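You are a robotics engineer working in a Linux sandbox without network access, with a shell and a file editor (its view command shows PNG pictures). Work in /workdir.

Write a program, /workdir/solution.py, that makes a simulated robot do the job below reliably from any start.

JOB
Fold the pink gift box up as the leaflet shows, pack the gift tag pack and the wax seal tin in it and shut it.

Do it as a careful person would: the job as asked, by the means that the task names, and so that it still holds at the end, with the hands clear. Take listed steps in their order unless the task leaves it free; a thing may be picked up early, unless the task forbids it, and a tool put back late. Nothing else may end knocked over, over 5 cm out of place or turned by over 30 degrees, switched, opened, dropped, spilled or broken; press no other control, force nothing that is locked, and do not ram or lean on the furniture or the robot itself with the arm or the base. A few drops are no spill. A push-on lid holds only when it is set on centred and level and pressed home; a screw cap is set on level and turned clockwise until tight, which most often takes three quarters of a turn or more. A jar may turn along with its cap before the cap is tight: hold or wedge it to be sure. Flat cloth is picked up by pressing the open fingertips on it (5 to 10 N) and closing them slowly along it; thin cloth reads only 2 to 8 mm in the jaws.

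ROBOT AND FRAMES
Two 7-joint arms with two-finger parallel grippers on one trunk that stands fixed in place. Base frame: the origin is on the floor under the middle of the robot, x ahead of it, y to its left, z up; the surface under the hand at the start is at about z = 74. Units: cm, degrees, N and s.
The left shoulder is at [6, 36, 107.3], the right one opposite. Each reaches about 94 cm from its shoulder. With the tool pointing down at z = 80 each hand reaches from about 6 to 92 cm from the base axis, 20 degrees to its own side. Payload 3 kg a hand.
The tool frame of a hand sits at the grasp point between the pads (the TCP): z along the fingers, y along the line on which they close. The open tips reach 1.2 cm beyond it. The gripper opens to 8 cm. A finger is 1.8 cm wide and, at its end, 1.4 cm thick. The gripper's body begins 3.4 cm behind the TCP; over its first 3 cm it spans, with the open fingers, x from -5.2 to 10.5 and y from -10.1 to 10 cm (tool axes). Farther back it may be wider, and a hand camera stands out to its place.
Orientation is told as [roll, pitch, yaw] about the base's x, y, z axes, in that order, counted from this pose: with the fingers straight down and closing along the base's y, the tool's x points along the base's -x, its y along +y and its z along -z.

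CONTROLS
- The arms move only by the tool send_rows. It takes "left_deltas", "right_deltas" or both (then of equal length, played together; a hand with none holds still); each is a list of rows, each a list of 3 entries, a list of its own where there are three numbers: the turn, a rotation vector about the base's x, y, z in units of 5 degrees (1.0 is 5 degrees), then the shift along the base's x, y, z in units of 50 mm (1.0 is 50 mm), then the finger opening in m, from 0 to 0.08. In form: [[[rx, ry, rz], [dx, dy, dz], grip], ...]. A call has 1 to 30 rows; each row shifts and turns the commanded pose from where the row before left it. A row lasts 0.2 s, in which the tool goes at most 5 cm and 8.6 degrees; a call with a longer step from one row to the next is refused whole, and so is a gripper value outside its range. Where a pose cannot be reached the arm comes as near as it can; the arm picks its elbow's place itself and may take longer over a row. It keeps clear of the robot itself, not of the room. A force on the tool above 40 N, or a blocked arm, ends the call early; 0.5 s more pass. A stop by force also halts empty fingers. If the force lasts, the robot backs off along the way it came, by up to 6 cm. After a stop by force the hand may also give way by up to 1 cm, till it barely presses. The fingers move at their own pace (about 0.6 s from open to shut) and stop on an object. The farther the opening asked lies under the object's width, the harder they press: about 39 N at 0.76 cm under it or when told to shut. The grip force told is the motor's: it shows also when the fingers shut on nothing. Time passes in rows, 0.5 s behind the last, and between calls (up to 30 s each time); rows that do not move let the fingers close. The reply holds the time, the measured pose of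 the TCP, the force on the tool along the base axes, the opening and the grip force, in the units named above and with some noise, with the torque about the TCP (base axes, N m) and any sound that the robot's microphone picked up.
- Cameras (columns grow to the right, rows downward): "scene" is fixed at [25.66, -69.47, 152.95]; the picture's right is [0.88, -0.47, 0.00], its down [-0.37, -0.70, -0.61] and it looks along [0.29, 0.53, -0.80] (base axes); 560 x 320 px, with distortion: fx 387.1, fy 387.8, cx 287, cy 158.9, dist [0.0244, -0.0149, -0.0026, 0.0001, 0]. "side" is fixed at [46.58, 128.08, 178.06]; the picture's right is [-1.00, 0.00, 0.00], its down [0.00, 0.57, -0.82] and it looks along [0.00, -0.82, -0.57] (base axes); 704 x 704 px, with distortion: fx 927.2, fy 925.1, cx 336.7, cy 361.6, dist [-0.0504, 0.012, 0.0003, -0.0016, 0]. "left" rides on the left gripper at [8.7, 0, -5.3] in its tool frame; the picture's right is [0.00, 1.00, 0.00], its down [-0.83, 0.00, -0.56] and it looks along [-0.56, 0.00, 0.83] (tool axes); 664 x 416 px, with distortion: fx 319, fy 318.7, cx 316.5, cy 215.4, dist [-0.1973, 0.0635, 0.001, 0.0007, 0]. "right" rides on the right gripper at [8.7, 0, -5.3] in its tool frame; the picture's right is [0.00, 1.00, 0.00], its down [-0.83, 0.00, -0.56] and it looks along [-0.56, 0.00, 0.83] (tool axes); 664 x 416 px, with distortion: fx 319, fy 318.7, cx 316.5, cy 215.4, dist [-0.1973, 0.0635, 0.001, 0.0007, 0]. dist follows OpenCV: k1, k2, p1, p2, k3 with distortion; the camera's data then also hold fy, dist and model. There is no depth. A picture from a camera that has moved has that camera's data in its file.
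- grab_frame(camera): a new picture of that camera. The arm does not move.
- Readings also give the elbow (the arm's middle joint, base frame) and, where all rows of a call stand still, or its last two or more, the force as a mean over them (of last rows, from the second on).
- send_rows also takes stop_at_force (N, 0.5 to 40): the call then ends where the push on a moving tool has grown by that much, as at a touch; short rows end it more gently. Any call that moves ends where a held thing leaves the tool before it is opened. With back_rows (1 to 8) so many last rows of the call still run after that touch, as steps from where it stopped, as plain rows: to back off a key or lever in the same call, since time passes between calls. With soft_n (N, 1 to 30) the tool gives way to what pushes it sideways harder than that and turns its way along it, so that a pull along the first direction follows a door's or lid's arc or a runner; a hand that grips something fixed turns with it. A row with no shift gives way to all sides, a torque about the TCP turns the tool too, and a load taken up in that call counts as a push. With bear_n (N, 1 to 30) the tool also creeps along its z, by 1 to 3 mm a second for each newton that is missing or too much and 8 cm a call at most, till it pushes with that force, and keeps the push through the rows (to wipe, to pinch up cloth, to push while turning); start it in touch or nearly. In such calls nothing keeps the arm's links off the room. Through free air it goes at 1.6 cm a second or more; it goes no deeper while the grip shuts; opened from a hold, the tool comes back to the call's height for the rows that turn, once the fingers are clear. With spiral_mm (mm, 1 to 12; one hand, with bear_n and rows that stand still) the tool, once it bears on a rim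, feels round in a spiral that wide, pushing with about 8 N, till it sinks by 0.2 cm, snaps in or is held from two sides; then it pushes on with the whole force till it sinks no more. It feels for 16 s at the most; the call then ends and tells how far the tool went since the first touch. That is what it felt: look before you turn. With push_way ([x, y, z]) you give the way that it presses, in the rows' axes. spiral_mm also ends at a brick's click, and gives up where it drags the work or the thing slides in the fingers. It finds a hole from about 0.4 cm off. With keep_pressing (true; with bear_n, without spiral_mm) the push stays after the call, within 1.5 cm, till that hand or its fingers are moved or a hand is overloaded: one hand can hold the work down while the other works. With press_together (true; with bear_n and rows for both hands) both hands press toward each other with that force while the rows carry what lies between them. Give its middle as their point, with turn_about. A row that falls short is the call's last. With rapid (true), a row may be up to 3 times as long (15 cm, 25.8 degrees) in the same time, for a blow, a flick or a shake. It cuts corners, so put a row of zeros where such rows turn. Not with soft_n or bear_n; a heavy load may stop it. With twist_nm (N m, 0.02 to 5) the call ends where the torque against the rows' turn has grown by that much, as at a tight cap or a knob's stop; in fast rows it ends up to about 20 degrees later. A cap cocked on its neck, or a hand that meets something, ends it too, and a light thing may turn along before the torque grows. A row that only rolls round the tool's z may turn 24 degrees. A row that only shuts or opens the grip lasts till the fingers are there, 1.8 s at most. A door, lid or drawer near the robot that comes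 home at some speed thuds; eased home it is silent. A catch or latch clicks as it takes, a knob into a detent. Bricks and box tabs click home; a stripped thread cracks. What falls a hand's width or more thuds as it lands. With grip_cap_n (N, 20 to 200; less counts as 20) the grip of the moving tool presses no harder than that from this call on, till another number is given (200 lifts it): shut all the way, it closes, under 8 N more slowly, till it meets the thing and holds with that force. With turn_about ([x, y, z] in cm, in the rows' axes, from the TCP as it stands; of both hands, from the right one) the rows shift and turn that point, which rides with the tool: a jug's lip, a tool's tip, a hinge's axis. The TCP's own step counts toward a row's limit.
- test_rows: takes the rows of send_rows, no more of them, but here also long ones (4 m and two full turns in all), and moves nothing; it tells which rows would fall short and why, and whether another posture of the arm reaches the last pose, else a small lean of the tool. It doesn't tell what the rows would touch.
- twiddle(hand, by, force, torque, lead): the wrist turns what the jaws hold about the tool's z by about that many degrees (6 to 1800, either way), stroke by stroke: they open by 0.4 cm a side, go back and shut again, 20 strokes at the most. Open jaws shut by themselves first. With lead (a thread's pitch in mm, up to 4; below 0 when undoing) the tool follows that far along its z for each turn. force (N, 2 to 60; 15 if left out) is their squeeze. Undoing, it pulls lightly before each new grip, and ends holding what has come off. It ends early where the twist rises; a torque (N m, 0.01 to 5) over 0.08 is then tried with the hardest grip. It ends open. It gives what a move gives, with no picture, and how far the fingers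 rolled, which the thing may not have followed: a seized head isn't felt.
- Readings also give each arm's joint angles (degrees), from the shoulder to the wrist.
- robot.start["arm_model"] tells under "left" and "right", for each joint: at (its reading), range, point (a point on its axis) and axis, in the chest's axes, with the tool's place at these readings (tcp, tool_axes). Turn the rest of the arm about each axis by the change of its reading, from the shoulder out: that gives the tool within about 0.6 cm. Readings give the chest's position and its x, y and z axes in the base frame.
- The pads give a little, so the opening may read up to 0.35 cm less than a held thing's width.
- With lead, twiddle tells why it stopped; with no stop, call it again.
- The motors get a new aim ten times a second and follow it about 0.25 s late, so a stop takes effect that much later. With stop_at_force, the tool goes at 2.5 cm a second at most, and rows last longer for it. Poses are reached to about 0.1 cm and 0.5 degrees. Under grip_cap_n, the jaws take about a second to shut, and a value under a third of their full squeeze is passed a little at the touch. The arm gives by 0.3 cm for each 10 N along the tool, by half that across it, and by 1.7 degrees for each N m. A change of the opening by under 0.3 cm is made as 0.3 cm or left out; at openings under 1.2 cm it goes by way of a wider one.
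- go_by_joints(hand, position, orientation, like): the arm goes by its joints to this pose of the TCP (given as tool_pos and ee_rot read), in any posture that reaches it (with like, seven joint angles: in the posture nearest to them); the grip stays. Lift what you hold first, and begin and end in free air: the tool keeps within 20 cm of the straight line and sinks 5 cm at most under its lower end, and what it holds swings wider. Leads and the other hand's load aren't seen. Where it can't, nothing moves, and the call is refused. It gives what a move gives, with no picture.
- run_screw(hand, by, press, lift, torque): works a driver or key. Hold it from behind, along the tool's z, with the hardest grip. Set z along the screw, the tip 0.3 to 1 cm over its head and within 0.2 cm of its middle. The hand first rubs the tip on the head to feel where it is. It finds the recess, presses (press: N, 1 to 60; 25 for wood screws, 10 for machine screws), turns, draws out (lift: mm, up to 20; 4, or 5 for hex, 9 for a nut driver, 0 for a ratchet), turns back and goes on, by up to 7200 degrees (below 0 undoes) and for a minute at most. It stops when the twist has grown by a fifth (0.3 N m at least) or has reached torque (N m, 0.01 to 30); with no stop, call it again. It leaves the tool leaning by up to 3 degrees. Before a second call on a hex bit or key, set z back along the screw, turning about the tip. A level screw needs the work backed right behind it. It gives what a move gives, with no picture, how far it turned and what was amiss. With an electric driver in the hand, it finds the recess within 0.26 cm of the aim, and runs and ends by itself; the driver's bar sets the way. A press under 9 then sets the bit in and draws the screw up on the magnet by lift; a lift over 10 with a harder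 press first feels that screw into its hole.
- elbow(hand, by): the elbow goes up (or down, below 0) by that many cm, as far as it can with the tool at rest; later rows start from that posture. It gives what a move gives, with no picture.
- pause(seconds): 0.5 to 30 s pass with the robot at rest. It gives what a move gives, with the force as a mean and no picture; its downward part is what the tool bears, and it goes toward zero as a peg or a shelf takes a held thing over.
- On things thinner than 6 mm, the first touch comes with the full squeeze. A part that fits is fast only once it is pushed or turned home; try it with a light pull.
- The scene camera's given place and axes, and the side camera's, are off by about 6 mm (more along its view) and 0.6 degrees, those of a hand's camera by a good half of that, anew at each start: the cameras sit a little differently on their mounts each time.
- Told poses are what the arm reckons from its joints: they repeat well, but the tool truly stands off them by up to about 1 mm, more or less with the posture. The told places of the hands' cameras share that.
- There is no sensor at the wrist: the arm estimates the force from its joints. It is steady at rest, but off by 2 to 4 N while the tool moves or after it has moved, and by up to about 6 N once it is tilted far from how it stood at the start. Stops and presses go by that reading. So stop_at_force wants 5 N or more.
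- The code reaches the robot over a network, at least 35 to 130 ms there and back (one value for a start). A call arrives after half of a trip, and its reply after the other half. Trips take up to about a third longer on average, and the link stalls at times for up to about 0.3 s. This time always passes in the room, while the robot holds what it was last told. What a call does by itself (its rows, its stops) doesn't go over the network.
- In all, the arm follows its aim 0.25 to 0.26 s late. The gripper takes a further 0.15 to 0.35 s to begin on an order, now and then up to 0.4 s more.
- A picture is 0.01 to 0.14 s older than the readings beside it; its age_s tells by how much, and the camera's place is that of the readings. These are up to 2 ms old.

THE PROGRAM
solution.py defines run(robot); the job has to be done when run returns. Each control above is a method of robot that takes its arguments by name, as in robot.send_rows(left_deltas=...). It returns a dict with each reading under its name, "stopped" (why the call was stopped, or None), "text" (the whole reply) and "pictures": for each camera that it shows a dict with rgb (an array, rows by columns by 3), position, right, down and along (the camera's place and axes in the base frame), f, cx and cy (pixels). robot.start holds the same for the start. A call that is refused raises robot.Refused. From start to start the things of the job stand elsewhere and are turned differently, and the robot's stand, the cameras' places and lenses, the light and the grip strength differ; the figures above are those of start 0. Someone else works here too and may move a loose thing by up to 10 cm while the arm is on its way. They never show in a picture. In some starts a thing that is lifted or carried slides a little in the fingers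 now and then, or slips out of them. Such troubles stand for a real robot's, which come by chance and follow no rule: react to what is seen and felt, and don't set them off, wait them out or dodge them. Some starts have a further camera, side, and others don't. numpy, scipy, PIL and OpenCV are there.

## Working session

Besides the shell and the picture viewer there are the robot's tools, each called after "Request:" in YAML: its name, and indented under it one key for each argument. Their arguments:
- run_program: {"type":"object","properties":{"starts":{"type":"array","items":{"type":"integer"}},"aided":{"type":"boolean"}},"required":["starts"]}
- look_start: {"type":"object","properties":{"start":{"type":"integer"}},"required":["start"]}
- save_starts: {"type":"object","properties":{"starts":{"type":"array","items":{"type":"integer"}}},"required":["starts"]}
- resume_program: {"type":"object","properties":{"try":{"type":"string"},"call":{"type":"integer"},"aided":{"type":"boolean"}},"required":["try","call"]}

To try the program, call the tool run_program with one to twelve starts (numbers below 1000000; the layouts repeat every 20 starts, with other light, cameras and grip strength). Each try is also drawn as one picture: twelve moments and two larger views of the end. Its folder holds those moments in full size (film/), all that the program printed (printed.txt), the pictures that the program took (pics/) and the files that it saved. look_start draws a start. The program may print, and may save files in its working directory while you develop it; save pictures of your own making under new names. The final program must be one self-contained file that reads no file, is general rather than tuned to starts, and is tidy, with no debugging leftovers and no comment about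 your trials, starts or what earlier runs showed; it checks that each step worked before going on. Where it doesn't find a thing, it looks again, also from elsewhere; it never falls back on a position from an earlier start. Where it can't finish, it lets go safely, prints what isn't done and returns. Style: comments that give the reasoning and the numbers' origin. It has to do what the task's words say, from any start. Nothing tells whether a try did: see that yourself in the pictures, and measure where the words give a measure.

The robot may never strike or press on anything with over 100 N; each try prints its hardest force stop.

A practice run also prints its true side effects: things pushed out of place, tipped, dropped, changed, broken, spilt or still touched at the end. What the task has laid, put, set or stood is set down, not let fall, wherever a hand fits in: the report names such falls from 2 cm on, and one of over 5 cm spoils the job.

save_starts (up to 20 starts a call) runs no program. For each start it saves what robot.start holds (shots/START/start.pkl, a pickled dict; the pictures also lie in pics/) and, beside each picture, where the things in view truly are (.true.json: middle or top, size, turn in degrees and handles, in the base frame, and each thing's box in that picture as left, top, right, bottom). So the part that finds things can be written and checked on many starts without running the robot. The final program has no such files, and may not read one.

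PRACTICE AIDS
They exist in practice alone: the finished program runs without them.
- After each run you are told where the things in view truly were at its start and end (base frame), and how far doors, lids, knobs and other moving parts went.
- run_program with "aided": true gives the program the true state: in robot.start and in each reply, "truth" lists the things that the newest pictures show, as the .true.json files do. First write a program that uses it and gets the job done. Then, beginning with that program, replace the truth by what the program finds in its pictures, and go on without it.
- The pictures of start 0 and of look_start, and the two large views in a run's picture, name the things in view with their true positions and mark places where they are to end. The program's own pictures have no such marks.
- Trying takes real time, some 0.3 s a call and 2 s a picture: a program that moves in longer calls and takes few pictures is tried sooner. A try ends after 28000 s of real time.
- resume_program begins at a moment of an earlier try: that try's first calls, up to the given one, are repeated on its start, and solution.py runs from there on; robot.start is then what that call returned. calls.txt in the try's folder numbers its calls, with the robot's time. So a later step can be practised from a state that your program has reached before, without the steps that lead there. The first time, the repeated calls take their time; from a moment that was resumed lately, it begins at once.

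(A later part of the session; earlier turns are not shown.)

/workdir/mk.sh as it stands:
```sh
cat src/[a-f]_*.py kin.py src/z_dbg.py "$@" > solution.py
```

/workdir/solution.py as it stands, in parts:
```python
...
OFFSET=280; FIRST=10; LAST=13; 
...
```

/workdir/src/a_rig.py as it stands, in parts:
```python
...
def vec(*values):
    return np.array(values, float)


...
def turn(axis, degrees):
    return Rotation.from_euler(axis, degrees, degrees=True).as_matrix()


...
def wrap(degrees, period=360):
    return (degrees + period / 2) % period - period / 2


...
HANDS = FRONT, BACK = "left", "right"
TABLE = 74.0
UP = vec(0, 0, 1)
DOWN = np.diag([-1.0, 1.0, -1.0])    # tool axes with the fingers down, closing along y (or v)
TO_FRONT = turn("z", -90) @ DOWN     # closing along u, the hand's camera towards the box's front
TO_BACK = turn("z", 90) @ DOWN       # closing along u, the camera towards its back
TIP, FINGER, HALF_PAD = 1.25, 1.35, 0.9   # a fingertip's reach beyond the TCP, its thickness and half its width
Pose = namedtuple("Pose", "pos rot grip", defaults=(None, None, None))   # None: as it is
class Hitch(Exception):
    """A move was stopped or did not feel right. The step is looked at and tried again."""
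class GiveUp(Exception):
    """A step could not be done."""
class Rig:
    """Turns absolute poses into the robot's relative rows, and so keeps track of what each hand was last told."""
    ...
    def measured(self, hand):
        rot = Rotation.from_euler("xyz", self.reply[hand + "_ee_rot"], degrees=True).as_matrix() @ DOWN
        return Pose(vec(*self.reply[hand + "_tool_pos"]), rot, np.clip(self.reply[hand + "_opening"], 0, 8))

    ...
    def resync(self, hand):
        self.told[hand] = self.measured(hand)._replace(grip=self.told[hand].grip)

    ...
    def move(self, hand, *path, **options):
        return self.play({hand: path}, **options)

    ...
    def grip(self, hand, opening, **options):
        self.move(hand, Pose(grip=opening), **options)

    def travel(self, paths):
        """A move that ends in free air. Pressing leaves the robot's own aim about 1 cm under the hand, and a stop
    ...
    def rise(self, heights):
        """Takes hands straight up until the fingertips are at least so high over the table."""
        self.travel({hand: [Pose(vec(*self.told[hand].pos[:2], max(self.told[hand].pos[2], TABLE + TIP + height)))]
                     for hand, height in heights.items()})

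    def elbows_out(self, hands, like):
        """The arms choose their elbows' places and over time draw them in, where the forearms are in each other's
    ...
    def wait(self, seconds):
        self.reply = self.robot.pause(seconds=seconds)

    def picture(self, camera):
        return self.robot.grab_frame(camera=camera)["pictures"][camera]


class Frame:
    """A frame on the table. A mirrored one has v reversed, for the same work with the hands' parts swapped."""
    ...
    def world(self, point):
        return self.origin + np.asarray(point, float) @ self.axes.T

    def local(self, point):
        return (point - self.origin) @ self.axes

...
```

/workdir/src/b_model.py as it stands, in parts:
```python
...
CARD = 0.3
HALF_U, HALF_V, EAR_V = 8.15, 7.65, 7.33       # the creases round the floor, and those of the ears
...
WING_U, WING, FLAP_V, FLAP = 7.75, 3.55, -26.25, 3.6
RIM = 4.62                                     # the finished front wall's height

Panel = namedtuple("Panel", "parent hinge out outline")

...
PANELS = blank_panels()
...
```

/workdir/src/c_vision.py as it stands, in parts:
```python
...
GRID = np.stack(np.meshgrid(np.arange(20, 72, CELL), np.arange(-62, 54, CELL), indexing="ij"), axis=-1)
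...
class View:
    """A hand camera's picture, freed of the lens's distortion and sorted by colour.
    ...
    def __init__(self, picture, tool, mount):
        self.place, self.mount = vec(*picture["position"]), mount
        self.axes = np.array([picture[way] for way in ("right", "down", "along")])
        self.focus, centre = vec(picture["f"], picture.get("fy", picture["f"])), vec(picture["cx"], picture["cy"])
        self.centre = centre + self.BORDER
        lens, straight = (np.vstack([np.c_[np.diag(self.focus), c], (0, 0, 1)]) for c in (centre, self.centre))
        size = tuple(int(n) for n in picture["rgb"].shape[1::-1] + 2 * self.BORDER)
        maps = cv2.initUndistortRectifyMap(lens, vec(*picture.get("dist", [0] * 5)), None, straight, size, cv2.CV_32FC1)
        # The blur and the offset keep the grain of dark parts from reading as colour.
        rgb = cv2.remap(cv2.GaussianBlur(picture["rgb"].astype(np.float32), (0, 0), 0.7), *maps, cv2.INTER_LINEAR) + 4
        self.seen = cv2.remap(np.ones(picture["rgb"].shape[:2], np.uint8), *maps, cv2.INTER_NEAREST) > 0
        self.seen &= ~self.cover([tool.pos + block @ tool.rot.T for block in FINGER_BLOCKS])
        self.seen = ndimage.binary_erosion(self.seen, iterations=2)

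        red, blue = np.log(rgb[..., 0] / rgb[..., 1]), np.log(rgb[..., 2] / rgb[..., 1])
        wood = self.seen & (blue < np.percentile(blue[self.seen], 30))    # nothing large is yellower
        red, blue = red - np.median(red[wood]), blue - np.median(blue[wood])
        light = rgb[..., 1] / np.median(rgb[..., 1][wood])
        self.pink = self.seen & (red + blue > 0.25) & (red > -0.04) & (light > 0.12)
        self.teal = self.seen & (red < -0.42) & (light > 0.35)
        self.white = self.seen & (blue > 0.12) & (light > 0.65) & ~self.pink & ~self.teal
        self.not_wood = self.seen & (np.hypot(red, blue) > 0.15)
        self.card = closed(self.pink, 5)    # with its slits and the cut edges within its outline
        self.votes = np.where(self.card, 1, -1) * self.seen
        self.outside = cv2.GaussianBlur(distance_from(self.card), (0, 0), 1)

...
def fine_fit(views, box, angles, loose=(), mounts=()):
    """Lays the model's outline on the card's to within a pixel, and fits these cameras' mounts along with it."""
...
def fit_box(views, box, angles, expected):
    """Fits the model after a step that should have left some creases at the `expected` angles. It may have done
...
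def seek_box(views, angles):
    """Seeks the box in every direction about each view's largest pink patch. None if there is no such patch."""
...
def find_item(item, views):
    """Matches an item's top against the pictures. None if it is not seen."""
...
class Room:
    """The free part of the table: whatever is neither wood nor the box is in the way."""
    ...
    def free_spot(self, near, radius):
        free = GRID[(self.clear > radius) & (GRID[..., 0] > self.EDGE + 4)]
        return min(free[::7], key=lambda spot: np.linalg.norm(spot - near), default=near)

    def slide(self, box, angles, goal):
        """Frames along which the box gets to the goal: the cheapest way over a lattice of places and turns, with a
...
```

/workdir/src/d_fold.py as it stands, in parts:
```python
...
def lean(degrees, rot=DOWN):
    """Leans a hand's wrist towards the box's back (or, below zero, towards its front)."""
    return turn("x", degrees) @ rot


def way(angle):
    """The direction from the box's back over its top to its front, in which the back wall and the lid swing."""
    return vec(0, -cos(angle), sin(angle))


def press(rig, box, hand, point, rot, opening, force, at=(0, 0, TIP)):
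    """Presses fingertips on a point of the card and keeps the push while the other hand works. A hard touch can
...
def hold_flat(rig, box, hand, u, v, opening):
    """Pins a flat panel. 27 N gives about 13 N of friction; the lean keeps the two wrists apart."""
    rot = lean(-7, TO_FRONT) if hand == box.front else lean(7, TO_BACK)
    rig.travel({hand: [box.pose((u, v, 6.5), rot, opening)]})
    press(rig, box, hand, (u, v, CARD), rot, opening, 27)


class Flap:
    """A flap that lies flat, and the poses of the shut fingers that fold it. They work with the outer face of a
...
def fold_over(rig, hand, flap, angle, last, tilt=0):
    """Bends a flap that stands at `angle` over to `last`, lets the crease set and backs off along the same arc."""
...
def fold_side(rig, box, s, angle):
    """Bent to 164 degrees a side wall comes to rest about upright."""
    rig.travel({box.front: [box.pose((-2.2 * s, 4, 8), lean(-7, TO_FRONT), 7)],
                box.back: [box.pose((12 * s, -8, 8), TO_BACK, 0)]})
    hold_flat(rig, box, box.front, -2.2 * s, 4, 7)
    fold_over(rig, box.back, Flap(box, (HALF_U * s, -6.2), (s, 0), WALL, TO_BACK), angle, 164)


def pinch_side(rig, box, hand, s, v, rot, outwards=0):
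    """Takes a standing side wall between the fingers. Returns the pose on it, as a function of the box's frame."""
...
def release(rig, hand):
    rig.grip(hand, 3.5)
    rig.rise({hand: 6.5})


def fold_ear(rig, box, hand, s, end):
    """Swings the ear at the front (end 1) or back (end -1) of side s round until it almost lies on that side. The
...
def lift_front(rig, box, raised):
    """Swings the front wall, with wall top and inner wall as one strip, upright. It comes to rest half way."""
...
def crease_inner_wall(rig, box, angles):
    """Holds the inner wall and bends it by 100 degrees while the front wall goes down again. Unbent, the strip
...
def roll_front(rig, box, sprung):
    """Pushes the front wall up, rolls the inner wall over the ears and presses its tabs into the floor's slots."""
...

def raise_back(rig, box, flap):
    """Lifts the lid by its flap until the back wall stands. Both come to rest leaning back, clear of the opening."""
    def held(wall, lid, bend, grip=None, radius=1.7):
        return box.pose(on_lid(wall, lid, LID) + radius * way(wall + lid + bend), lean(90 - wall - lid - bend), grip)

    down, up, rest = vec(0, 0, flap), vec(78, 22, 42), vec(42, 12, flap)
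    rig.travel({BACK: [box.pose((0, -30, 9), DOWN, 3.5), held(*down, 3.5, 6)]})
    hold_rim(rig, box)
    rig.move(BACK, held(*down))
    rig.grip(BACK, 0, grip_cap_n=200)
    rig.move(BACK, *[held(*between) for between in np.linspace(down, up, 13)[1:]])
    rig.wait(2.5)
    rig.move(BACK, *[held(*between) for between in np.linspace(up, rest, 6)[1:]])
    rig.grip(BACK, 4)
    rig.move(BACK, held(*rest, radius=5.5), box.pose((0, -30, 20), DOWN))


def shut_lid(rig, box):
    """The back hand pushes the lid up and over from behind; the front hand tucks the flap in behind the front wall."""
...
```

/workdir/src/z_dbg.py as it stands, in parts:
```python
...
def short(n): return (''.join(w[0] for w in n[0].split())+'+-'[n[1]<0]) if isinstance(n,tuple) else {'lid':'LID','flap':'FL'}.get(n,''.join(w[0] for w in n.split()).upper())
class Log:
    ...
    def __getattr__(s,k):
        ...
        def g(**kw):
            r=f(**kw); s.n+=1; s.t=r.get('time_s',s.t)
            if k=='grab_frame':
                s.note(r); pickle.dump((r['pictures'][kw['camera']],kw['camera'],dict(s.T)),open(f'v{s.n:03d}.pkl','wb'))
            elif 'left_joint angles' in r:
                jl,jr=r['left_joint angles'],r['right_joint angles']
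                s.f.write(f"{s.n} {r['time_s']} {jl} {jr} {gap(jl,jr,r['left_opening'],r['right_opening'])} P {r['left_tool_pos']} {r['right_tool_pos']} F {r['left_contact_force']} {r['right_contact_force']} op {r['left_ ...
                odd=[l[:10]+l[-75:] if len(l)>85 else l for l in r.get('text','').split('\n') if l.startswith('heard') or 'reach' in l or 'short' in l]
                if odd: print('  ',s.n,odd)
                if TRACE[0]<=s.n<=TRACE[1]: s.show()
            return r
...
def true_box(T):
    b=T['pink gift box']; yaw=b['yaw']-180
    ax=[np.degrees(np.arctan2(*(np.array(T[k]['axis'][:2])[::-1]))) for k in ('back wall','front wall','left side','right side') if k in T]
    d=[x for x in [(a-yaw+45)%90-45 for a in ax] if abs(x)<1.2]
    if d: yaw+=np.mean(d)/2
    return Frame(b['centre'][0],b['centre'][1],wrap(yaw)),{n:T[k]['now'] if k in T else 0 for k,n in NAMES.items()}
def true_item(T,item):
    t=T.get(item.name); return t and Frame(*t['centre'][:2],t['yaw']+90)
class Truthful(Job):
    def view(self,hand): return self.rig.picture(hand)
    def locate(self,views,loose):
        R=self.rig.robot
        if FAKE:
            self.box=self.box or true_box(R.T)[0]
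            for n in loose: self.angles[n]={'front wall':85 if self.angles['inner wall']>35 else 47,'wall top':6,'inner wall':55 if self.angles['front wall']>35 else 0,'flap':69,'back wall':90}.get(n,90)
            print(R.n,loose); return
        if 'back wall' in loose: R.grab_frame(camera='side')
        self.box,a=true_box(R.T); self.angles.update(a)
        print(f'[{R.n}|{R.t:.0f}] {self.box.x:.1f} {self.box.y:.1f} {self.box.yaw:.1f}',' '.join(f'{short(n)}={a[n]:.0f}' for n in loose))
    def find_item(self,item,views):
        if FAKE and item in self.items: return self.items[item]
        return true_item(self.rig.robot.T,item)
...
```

View /workdir/tmp/m.png

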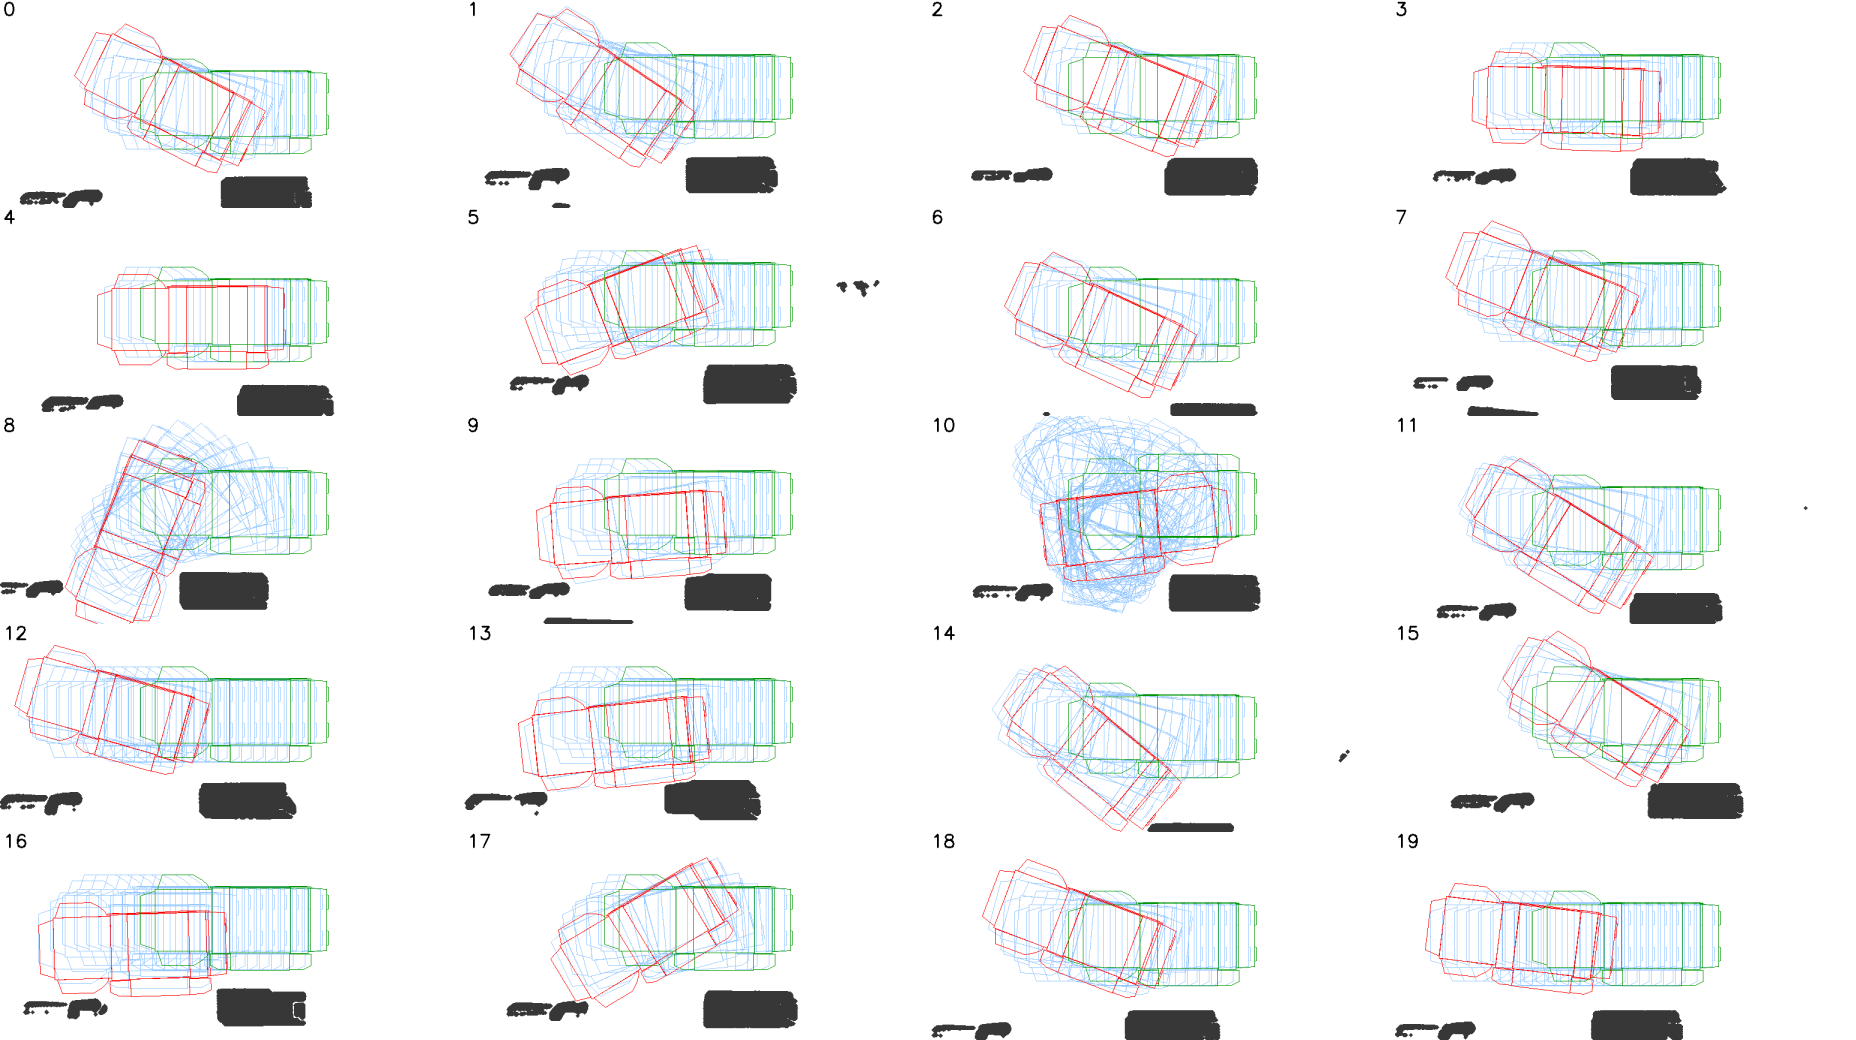

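```bash
cd /workdir && python - <<'E'
s=open('src/c_vision.py').read()
s=s.replace('''        self.white = self.seen & (blue > 0.12) & (light > 0.65) & ~self.pink & ~self.teal
        self.not_wood = self.seen & (np.hypot(red, blue) > 0.15)
''','''        # A sheen takes the wood half way to white.
        self.white = np.clip((blue - 0.08) / 0.1, 0, 1) * (self.seen & (light > 0.65) & ~self.pink & ~self.teal)
        self.not_wood = self.seen & (np.hypot(red, blue) > 0.2)
''')
open('src/c_vision.py','w').write(s)
E
cat > src/f_main.py <<'E'
# ------------------------------------------------------------------------------------------------------- the job

Item = namedtuple("Item", "name width length parking place yaw")
ITEM_HEIGHT = 1.7
# In the box the pack lies across at the back and the tin before it, 1 cm clear of each other and of the flap's way.
ITEMS = (Item("gift tag pack", 5.2, 9.0, (42, 41), (0, -3.1), 0),
         Item("wax seal tin", 4.8, 4.8, (54, 39), (0, 2.9), -90))
SIDES = (1, -1)
# Joint angles for the two looking poses with the elbow swung out by about 40 degrees (worked out from the arm model).
SURVEY_POSTURE, LOOK_POSTURE = [-60, 31, 88, 105, -18, 95, 35], [-82, 43, 101, 151, -54, 54, -30]
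STRIP = ("front wall", "wall top", "inner wall")
AGREES = 0.8    # a true fit has nine tenths of its outline on the card's, a false one at most three quarters


def both(name, angle):
    return {(name, s): angle for s in SIDES}


def side_up(s):
    """Folding a side over presses its ears on the flat panels, which bends them back a little."""
    return {("side", s): 85, ("front ear", s): -20, ("back ear", s): -18}


class Job:
    def __init__(self, robot):
        self.rig = Rig(robot)
        self.box, self.angles = None, dict.fromkeys(PANELS, 0.0)
        self.items, self.room, self.bench = {}, None, None
        self.mounts = {hand: np.zeros(6) for hand in HANDS}

    # Looking

    def view(self, hand):
        return View(self.rig.picture(hand), self.rig.measured(hand), self.mounts[hand])

    def overview(self, x=53.5):
        """Both cameras look down from 42 cm, and between them see all of the table that the work needs."""
        rig = self.rig
        rig.rise(dict.fromkeys(HANDS, 12))
        rig.travel({hand: [Pose(vec(x, y, 110), turn("y", 24) @ DOWN, 8)] for hand, y in zip(HANDS, (20, -24))})
        rig.elbows_out(HANDS, SURVEY_POSTURE)
        return [self.view(hand) for hand in HANDS]

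    def close_view(self):
        """From over the box's front, with the back hand out of sight behind the lid."""
        rig, box = self.rig, self.box
        rig.travel({hand: [Pose(vec(*rig.told[hand].pos[:2], max(rig.told[hand].pos[2], TABLE + 12))), pose]
                    for hand, pose in ((FRONT, box.pose((0, 9, 18), TO_FRONT, 8)), (BACK, box.pose((0, -35, 16), TO_BACK)))})
        rig.elbows_out(HANDS, LOOK_POSTURE)
        return [self.view(FRONT)]

    def fit(self, views, expected):
        """Fits the box near its last place or, failing that, wherever it is. None if it is not seen."""
        fits = [fit_box(views, self.box, self.angles, expected)] if self.box else []
        if not fits or fits[0].agreement < AGREES:
            found = seek_box(views, fits[0].angles if fits else self.angles)
            fits += [fit_box(views, found, self.angles, expected)] if found else []
        return max(fits, key=lambda fit: fit.agreement, default=None)

    def survey(self, expected=None):
        """Finds the box and the free room from high up."""
        for x, enough in (53.5, AGREES), (47, 0.7), (60, 0.5):
            views = self.overview(x)
            fit = self.fit(views, expected or {})
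            if fit and fit.agreement > enough:
                self.box, self.angles = fit.box, fit.angles
                self.room = Room(views, self.box, self.angles)
                return views
        raise GiveUp("finding the box")

    def look(self, expected=None):
        """Finds the box and its angles from close by. If it is not where it was, it is sought and looked at anew."""
        for enough in AGREES, AGREES, 0.7, 0.6:
            views = self.close_view()
            fit = fit_box(views, self.box, self.angles, expected or {})
            moved = np.linalg.norm(fit.box.origin - self.box.origin) > 4 or abs(wrap(fit.box.yaw - self.box.yaw)) > 15
            if fit.agreement < enough:
                self.box = self.fit(self.overview(), expected or {}).box
                continue
            self.box = fit.box
            if not moved:
                self.angles = fit.angles
                return views
        raise GiveUp("finding the box")

    def calibrate(self):
        """The cameras sit some millimetres off their told places. Views of the flat blank from three sides show by
        how much, since that error turns with the hand and the blank does not."""
        rig, mounts = self.rig, list(self.mounts.values())
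        for enough in 0.9, 0.8, 0.7:
            for mount in mounts:
                mount[:] = 0
            for x in 53.5, 47, 60:
                views = self.overview(x)
                self.box = seek_box(views, self.angles)
                if self.box:
                    break
            else:
                break
            over = vec(min(self.box.x, 50), max(self.box.y + 4, -10), TABLE + 21)    # within the left arm's reach
            rig.travel({BACK: [Pose(vec(48, -50, 108), DOWN)]})
            for yaw, aside in (0, (-5, 0, 0)), (-90, (0, 8, 0)), (-165, (4, 2, 0)):
                rig.travel({FRONT: [Pose(over + aside, turn("z", yaw) @ DOWN)]})
                views.append(self.view(FRONT))
            rig.travel({FRONT: [Pose(vec(48, 20, 100), TO_FRONT)]})
            fit = fine_fit(views, self.box, self.angles, mounts=mounts)
            if fit.agreement > enough:
                self.box, self.room = fit.box, Room(views[:2], fit.box, self.angles)
                return views
        raise GiveUp("finding the flat blank")

    # Trying

    def back_off(self):
        """Lets go of the card, if a hand has it, and takes both hands up."""
        rig = self.rig
        for hand in HANDS:
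            for _ in range(3):
                try:
                    rig.resync(hand)
                    if rig.told[hand].grip < 3 and rig.measured(hand).grip > 0.1:
                        rig.grip(hand, 3.5)
                    rig.rise({hand: 12})
                    break
                except Hitch:
                    continue

    def attempt(self, what, action):
        try:
            action()
            return True
        except Hitch as hitch:
            print(f"{what}: {hitch}")
            self.back_off()
            return False

    def step(self, what, act, look, done, tries=4):
        """Does a step and looks at the result, until it is seen to be done."""
        for _ in range(tries):
            self.attempt(what, act)
            if not any(self.attempt(what, look) for _ in range(3)):
                break
            if done():
                return
        raise GiveUp(what)

    def standing(self, *names, least):
        return all(self.angles[name] >= least for name in names)

    def near(self, goal):
        return np.linalg.norm(self.box.origin - goal.origin) < 2.5 and abs(wrap(self.box.yaw - goal.yaw)) < 6

    # The loose things

    def spot(self, item, views):
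        """Finds an item in these views, else from 35 cm over where it was last seen, else from high up."""
        rig, seen = self.rig, find_item(item, views)
        if not seen and item in self.items:
            rig.rise({FRONT: 24})
            rig.travel({FRONT: [Pose(self.items[item].world((0, 0, 28)) + (0, 6, 0), TO_FRONT, 8)]})
            seen = find_item(item, [self.view(FRONT)])
        for x in 53.5, 47, 60:
            seen = seen or find_item(item, self.overview(x))
        if not seen:
            raise GiveUp(f"finding the {item.name}")
        self.items[item] = seen

    def hover_over(self, item):
        """Looks at an item from just over it, last thing before the grasp, since it may have been moved."""
        rig = self.rig
        for _ in range(5):
            above = self.items[item].world((0, 0, 11))
            rig.rise({FRONT: 9})
            rig.travel({FRONT: [Pose(above, self.grasp_turn(item), 8)]})
            self.spot(item, [self.view(FRONT)])
            if np.linalg.norm(self.items[item].world((0, 0, 11)) - rig.told[FRONT].pos) < 2.5:
                return self.items[item]
        raise Hitch(f"the {item.name} is not where it can be seen from close by")

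    def grasp_turn(self, item):
        spot = self.items[item]
        if item.length > item.width:
            return turn("z", wrap(spot.yaw + 45, 180) - 45) @ DOWN
        return turn("z", -90 if self.in_box(spot, 2) else -45) @ DOWN

    def in_box(self, spot, margin=0.0):
        u, v, _ = self.box.local(spot.origin)
        return abs(u) < HALF_U + margin and abs(v) < HALF_V + margin

    def carry(self, item, route, floor):
        """Picks an item up and takes it along `route` (x, y, the height of its underside, the hand's yaw) to set it
        down on a surface `floor` over the table. It is kept low, so that it falls little if it slips."""
        rig = self.rig
        spot = self.hover_over(item)
        base = CARD if self.in_box(spot) else 0
        grasp = TIP + 0.25                       # the fingertips 2.5 mm over what the item lies on
        rig.move(FRONT, Pose(spot.world((0, 0, base + 8)), self.grasp_turn(item), item.width + (1.2 if base else 2.6)),
                 Pose(spot.world((0, 0, base + grasp + 2.2))))
        if not rig.move(FRONT, Pose(spot.world((0, 0, base + grasp))), stop_at_force=12):
            raise Hitch(f"a finger met something on its way down to the {item.name}")
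        rig.grip(FRONT, 0, grip_cap_n=25)
        try:
            if abs(rig.measured(FRONT).grip - item.width + 0.1) > 0.6:
                raise Hitch(f"the jaws do not hold the {item.name} across")
            path = [Pose(vec(x, y, TABLE + height + grasp), turn("z", yaw) @ DOWN) for x, y, height, yaw in route]
            lift = max(route[0][2], RIM + 0.6 if base else 0)
            rig.move(FRONT, Pose(spot.world((0, 0, lift + grasp))), *path, Pose(vec(*route[-1][:2], TABLE + floor + grasp + 2)),
                     step=3, carrying=True)
        finally:
            if rig.measured(FRONT).grip > 2:
                rig.move(FRONT, Pose(vec(*rig.told[FRONT].pos[:2], TABLE + floor + grasp)), stop_at_force=9)
                rig.grip(FRONT, min(8, rig.measured(FRONT).grip + 0.9))
            self.items[item] = Frame(*rig.told[FRONT].pos[:2])
            rig.rise({FRONT: 9})

    def park(self, item):
        """The items lie where the blank has to go, so they wait at the far left."""
        def look():
            self.rig.grip(FRONT, 8)
            self.spot(item, [self.view(FRONT)])

        parking = self.room.free_spot(vec(*item.parking), item.length / 2 + 2)
        self.step(f"setting the {item.name} aside", lambda: self.carry(item, [(*parking, 2.4, item.yaw / 2)], 0), look,
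                  lambda: self.items[item].y > parking[1] - 4, tries=5)

    def pack(self, item):
        def act():
            box, high = self.box, RIM + 0.6
            route = [(0, 15, 2.4), (0, 14, high), (*item.place, high)]
            if self.in_box(self.items[item], 3):
                route = route[-1:]
            self.carry(item, [(*box.world((u, v, 0))[:2], height, box.yaw + item.yaw) for u, v, height in route], CARD)

        def done():
            return np.abs(self.box.local(self.items[item].origin)[:2] - item.place).max() < 1.2

        self.step(f"packing the {item.name}", act, lambda: self.spot(item, self.look()), done, tries=5)

    # The steps, in the leaflet's order

    def get_ready(self):
        views = self.calibrate()
        for item in ITEMS:
            self.spot(item, views[:2])
        for item in ITEMS:
            self.park(item)
        self.survey()

    def first_side(self):
        """The side nearer to the robot is folded where the blank lies, and is then the handle to move it by."""
        s = -1 if abs(self.box.yaw) < 90 else 1

        def act():
            yaw = wrap(self.box.yaw, 180)
            upright = Frame(self.box.x, self.box.y, yaw, mirrored=yaw < 0)
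            fold_side(self.rig, upright, s if abs(wrap(self.box.yaw - yaw)) < 90 else -s, self.angles["side", s])

        self.step("folding the first side up", act, lambda: self.survey(side_up(s)), lambda: self.standing(("side", s), least=68))

    def turn_to_work(self):
        """The place of work is as far from the robot's body as leaves a hand 5 cm of room beyond the blank."""
        rig, s = self.rig, max(SIDES, key=lambda s: self.angles["side", s])
        beyond = GRID[self.room.taken & (GRID[..., 0] > 50) & (np.abs(GRID[..., 1]) < 30)][:, 0].min(initial=np.inf)
        self.bench = Frame(np.clip(beyond - 17.5, 42, 46), 3)

        def act():
            box = self.box
            hand_yaw, stroke = wrap(box.yaw, 180) + 90, []
            for frame in self.room.slide(box, self.angles, self.bench):
                if not -5 < hand_yaw + wrap(frame.yaw - box.yaw) < 190:    # the wrist's range; the rest takes a new grip
                    break
                stroke.append(frame)
            rig.travel({FRONT: [Pose(vec(45, 38, 105), TO_FRONT)], BACK: [Pose(rig.told[BACK].pos, TO_BACK)]})
            on_wall = pinch_side(rig, box, BACK, s, 0, turn("z", hand_yaw - box.yaw) @ DOWN)
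            rig.move(BACK, *map(on_wall, stroke), step=2)
            release(rig, BACK)
            rig.travel({BACK: [Pose(rig.told[BACK].pos + 8 * UP, TO_BACK)]})
            self.box = stroke[-1]

        self.step("bringing the blank between the hands", act, self.survey, lambda: self.near(self.bench), tries=5)

    def second_side(self):
        s = min(SIDES, key=lambda s: self.angles["side", s])
        self.step("folding the second side up", lambda: fold_side(self.rig, self.box, s, self.angles["side", s]),
                  lambda: self.look(side_up(s)), lambda: self.standing(("side", s), least=68))

    def front_ears(self):
        rig, ears = self.rig, both("front ear", 89)

        def act():
            box = self.box
            for s in SIDES:
                if not self.standing(("front ear", s), least=30):
                    rig.travel({FRONT: [box.pose((8 * s, 12, 8), TO_FRONT, 4.5)]})
                    pinch_side(rig, box, BACK, s, -6.5, TO_BACK, 4)
                    fold_ear(rig, box, FRONT, s, 1)
                    release(rig, BACK)

        self.step("folding the front ears in", act, lambda: self.look(ears), lambda: self.standing(*ears, least=30))

    def front_wall(self):
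        def act():
            lift_front(self.rig, self.box, raised=self.angles["front wall"] + self.angles["wall top"] / 2 > 5)

        self.step("folding the front wall up", act, lambda: self.look(dict(zip(STRIP, (47, 9, 8)))),
                  lambda: self.standing("front wall", least=35))

    def inner_wall(self):
        def done():
            return self.angles["front wall"] < 30 and sum(self.angles[name] for name in STRIP) > 60

        self.step("creasing the inner wall", lambda: crease_inner_wall(self.rig, self.box, [self.angles[n] for n in STRIP]),
                  lambda: self.look(dict(zip(STRIP, (16, 10, 53)))), done)

    def lock_front(self):
        """Unless its tabs hold, the front wall springs back to about 50 degrees."""
        def act():
            sprung = self.angles["front wall"] > 35 and sum(self.angles[name] for name in STRIP) > 130
            roll_front(self.rig, self.box, sprung)

        self.step("locking the inner wall", act, lambda: self.look(dict(zip(STRIP, (89, 79, 100)))),
                  lambda: self.standing("front wall", least=80), tries=6)

    def back_ears(self):
        rig, ears = self.rig, both("back ear", 89)

        def act():
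            box, rot = self.box, lean(-7, TO_FRONT)
            rig.travel({FRONT: [box.pose((0, 7.35, 8), rot, 0)], BACK: [box.pose((0, -13, 8), TO_BACK, 4.5)]})
            press(rig, box, FRONT, (0, 7.35, RIM), rot, 0, 20)
            for s in SIDES:
                if not self.standing(("back ear", s), least=30):
                    fold_ear(rig, box, BACK, s, -1)

        self.step("folding the back ears in", act, lambda: self.look(ears), lambda: self.standing(*ears, least=30))

    def move_along(self):
        """Brings the lid between the hands."""
        rig, goal = self.rig, Frame(self.bench.x + 1, 19)

        def act():
            on_wall = pinch_side(rig, self.box, FRONT, 1, 3, TO_FRONT)
            rig.move(FRONT, on_wall(goal), step=2)
            release(rig, FRONT)
            self.box = goal

        self.step("moving the box along", act, self.look, lambda: self.near(goal))

    def lid_flaps(self):
        rig, wings = self.rig, both("wing", 93)

        def act():
            box = self.box
            rig.travel({FRONT: [box.pose((0, -16, 9), lean(-7, TO_FRONT), 3)], BACK: [box.pose((9, -29, 8), TO_BACK, 0)]})
            hold_flat(rig, box, FRONT, 0, -16, 3)
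            for s in SIDES:
                if not self.standing(("wing", s), least=80):
                    rig.travel({BACK: [box.pose((9.5 * s, -27, 6.5), TO_BACK)]})
                    fold_over(rig, BACK, Flap(box, (WING_U * s, -24.2), (s, 0), WING, TO_BACK), self.angles["wing", s], 170)
                    rig.travel({BACK: [box.pose((9.5 * s, -27, 6.5), TO_BACK)]})
            # The flap is bent less, so that it springs against the front wall from inside and holds the lid.
            if not self.standing("flap", least=35):
                rig.travel({BACK: [box.pose((4.7, -33, 6.5), TO_BACK), box.pose((4.7, -33, 6.5), DOWN)]})
                fold_over(rig, BACK, Flap(box, (4.7, FLAP_V), (0, -1), FLAP, DOWN), self.angles["flap"], 125, 15)

        self.step("folding the lid's wings and flap in", act, lambda: self.look({**wings, "flap": FLAP_REST}),
                  lambda: self.standing(*wings, least=80) and self.standing("flap", least=35))

    def back_wall(self):
        self.step("folding the back wall up", lambda: raise_back(self.rig, self.box),
                  lambda: self.look({"back wall": 37, "lid": 3}), lambda: self.standing("back wall", least=20))

    def pack_both(self):
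        for item in ITEMS:
            self.pack(item)

    def shut(self):
        rig, level = self.rig, {"back wall": 87, "lid": 93}

        def act():
            shut_lid(rig, self.box)
            rig.rise({BACK: 12})
            rig.wait(3)

        def look():
            views = self.look(level)
            if self.angles["back wall"] + self.angles["lid"] > 160:
                # Only from the side does a lid that is ajar stand out over the rim.
                rig.travel({FRONT: [self.box.pose((-6, 0, 13), DOWN)]})
                views.append(self.view(FRONT))
                self.box, self.angles, _ = fit_box(views, self.box, self.angles, {"lid": level["lid"]})

        self.step("shutting the lid", act, look, lambda: self.angles["back wall"] + self.angles["lid"] > 175)

    STEPS = (get_ready, first_side, turn_to_work, second_side, front_ears, front_wall, inner_wall, lock_front,
             back_ears, move_along, lid_flaps, back_wall, pack_both, shut)


E
python - <<'E'
s=open('/workdir/src/d_fold.py').read()
s=s.replace("def raise_back(rig, box, flap):","def raise_back(rig, box):").replace("vec(0, 0, flap), vec(78, 22, 42), vec(42, 12, flap)","vec(0, 0, FLAP_REST), vec(78, 22, 42), vec(42, 12, FLAP_REST)")
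open('/workdir/src/d_fold.py','w').write(s)
s=open('/workdir/src/b_model.py').read()
s=s.replace("RIM = 4.62                                     # the finished front wall's height\n","RIM = 4.62                                     # the finished front wall's height\nFLAP_REST = 69                                 # where the flap stays after a bend of 125 degrees\n")
open('/workdir/src/b_model.py','w').write(s)
E
cat fake.py
```

```text
"""Kinematic dry run: python fake.py [start | runfolder:call]; reports the least gap between the arms for each call."""
import sys,os,pickle,json,numpy as np
sys.path.insert(0,'/workdir')
import kin
from scipy.spatial.transform import Rotation as Rot
R0=np.diag([-1.,1,-1])
class Fake:
    class Refused(Exception): pass
    def __init__(s,start,joints=None):
        st=pickle.load(open(f'/workdir/shots/{start}/start.pkl','rb'))
        import glob; s.truth=[t for f in glob.glob(f'/workdir/shots/{start}/pics/*.true.json') for t in json.load(open(f))['things']]
        s.q={h:np.array(joints[i] if joints else st[h+'_joint angles']) for i,h in enumerate(('left','right'))}; s.g={h:8. for h in s.q}; s.t=0; s.n=0; s.P={}
        for h in s.q:
            T=kin.frames(s.q[h])[-1]; M=kin.MIR if h=='left' else np.eye(3); s.P[h]=(M@T[:3,3],M@T[:3,:3]@M)
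        s.sw={h:kin.swivel(s.q[h]) for h in s.q}; s.start=s.rep()
    def rep(s,stopped=None):
        d={'time_s':round(s.t,1),'stopped':stopped,'text':'','pictures':{},'truth':s.truth}
        for h in s.q:
            d[h+'_tool_pos']=list(s.P[h][0]); d[h+'_ee_rot']=list(Rot.from_matrix(s.P[h][1]@R0).as_euler('xyz',degrees=True))
            d[h+'_opening']=s.g[h]; d[h+'_contact_force']=getattr(s,'F',[0,0,0]); d[h+'_joint angles']=[round(float(x),1) for x in s.q[h]]
        return d
    def send_rows(s,left_deltas=None,right_deltas=None,**kw):
        D={h:r for h,r in(('left',left_deltas),('right',right_deltas)) if r}; n=len(next(iter(D.values()))); assert n<=30; s.n+=1
        worst=(99,); err=0; stop=None
        feel=kw.get('stop_at_force')==7
        if feel and getattr(s,'touched',False): s.t+=1; return s.rep('as was asked')
        s.touched=feel
        for i in range(n):
            for h,r in D.items():
                assert np.linalg.norm(r[i][0])*5<=8.6 and np.linalg.norm(r[i][1])<=1 and 0<=r[i][2]<=.08
                p,R=s.P[h]; s.P[h]=(p+5*np.array(r[i][1]),Rot.from_rotvec(5*np.array(r[i][0]),degrees=True).as_matrix()@R); s.g[h]=5. if r[i][2]==0 and s.g[h]==5. else r[i][2]*100
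                s.q[h],e=kin.iks(h,*s.P[h],s.q[h],s.sw[h]); err=max(err,e)
            worst=min(worst,kin.gap(s.q['left'],s.q['right'],s.g['left'],s.g['right'])); s.t+=.2
            if feel and i>=n*.4: stop='as was asked'; break
        if 'bear_n' in kw:
            for h in D: s.P[h][0][2]-=.5
        if kw.get('grip_cap_n')==25: s.g['left']=5.0
        s.F=[0,0,0]
        if kw=={} and len(D)==1 and n>8:
            d=np.sum([r[1] for r in next(iter(D.values()))],0); s.F=list(-8*d*[1,1,0]/(1e-6+np.linalg.norm(d[:2])))
        s.t+=.6
        if worst[0]<1.0 or err>.1: print(f'      call {s.n} {list(D)} gap {worst} ikerr {err:.2f}')
        return s.rep(stop)
    def go_by_joints(s,hand,position,orientation,like):
        s.n+=1; s.P[hand]=(np.array(position),Rot.from_euler('xyz',orientation,degrees=True).as_matrix()@R0); s.q[hand],e=kin.ik(hand,*s.P[hand],like,200); s.t+=2; return s.rep()
    def elbow(s,hand,by):
        s.n+=1; z=kin.frames(s.q[hand])[3][2,3]+by
        while kin.frames(s.q[hand])[3][2,3]>z and s.sw[hand]<80:
            s.sw[hand]+=2; s.q[hand],e=kin.iks(hand,*s.P[hand],s.q[hand],s.sw[hand])
        print('swivel',hand,s.sw[hand]); s.t+=2; return s.rep()
    def pause(s,seconds): s.n+=1; s.t+=seconds; return s.rep()
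    def grab_frame(s,camera): s.n+=1; r=s.rep(); r['pictures']={camera:None}; return r
if __name__=='__main__':
    os.chdir('/workdir/tmp'); ns={}; exec(open('/workdir/solution.py').read(),ns)
    ns['FAKE']=True; ns['LAST']=int(os.environ.get('LAST',99))
    J=json.loads(sys.argv[2]) if len(sys.argv)>2 else None
    f=Fake(int(sys.argv[1]),J); ns['run'](f); print('time',f.t)
```

```bash
cd /workdir && python - <<'E'
s=open('src/z_dbg.py').read()
a=s.index('class Truthful')
s=s[:a]+'''class Watched(Job):
    def tell(self,tag,names,q=None):
        R=self.rig.robot; b=self.box; out=f'[{R.n}|{R.t:.0f}]{tag} {b.x:.1f} {b.y:.1f} {b.yaw:.1f} q{LASTQ[0]:.2f}'
        if 'pink gift box' in R.T:
            tb,ta=true_box(R.T); e=tb.local(b.origin); out+=f' err {e[0]:.2f} {e[1]:.2f} {wrap(b.yaw-tb.yaw):.1f} '+' '.join(f'{short(n)}={self.angles[n]:.0f}/{ta[n]:.0f}' for n in names or [])
        else: out+=' '+' '.join(f'{short(n)}={self.angles[n]:.0f}' for n in names or [])
        print(out)
    def look(self,expected=None): v=super().look(expected); self.tell('',expected); return v
    def survey(self,expected=None): v=super().survey(expected); self.tell('S',expected); return v
    def calibrate(self):
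        v=super().calibrate(); self.tell('C',[]); print('   mounts',*[np.r_[m[:3],np.degrees(m[3:])] for m in self.mounts.values()]); return v
    def spot(self,item,views):
        super().spot(item,views); f=self.items[item]; t=true_item(self.rig.robot.T,item)
        print(f'   {self.rig.robot.n} {item.name.split()[-1]} {f.x:.1f} {f.y:.1f} {f.yaw:.0f} s{find_item.score:.2f}', f'err {f.x-t.x:.1f} {f.y-t.y:.1f}' if t else '')
LASTQ=[0]
_fit_box,_fine_fit=fit_box,fine_fit
def fit_box(*a,**k): f=_fit_box(*a,**k); LASTQ[0]=f.agreement; return f
def fine_fit(*a,**k): f=_fine_fit(*a,**k); LASTQ[0]=f.agreement; return f
TRACE=(0,-1); OFFSET=0; FIRST=0; LAST=99; STATE=None; RELOOK=False
def fr(f): return f and [round(float(x),3) for x in (f.x,f.y,f.yaw)]
def state(job): return dict(box=fr(job.box),bench=fr(job.bench),angles={k:round(float(a),1) for k,a in job.angles.items()},mounts={h:m.round(5).tolist() for h,m in job.mounts.items()},items=[fr(job.items.get(i)) for i in ITEMS],grips={h:float(p.grip) for h,p in job.rig.told.items()})
def setup(job):
    if not STATE: return
    job.box=Frame(*STATE['box']); job.bench=STATE['bench'] and Frame(*STATE['bench']); job.angles=STATE['angles']
    for h,m in STATE['mounts'].items(): job.mounts[h][:]=m
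    job.items={i:Frame(*f) for i,f in zip(ITEMS,STATE['items']) if f}
    if FIRST<=2: job.survey()
    elif RELOOK: job.look()
def run(robot):
    job=Watched(Log(robot)); setup(job); f=open('states.txt','w')
    try:
        for k,s in enumerate(Job.STEPS):
            if FIRST<=k<=LAST: f.write(f'{k} {job.rig.robot.n} {state(job)}\\n'); f.flush(); print('==',k,s.__name__); s(job)
        print('DONE',job.angles['back wall'],job.angles['lid'])
    except (GiveUp,Hitch) as e: print('GAVE UP',e)
'''
s=s.replace("if d: yaw+=np.mean(d)/2","if d: yaw+=np.mean(d)")
s=s.replace("if odd: print('  ',s.n,odd)","if odd: print('  ',s.n,*odd)")
open('src/z_dbg.py','w').write(s)
E
cat > rs.py <<'E'
# python rs.py RUN FIRST LAST [extra]: builds for resuming RUN at the start of step FIRST
import sys,glob,subprocess
run=glob.glob(f'/workdir/runs/{sys.argv[1]}*')[0]
for l in open(run+'/states.txt'):
    k,n,st=l.split(' ',2)
    if k==sys.argv[2]: break
else: sys.exit('no such step')
open('/workdir/tmp/x.py','w').write(f'OFFSET={n}; FIRST={k}; LAST={sys.argv[3]}; STATE={st}\n'+(sys.argv[4] if len(sys.argv)>4 else '')+'\n')
subprocess.run('sh mk.sh tmp/x.py',shell=True,cwd='/workdir'); print(run.split('/')[-1],'call',n)
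E
sh mk.sh && python -c "
import ast;ast.parse(open('/workdir/solution.py').read())"; python -m pyflakes solution.py 2>&1 | head
```

```text
python3.13: No module named pyflakes
```

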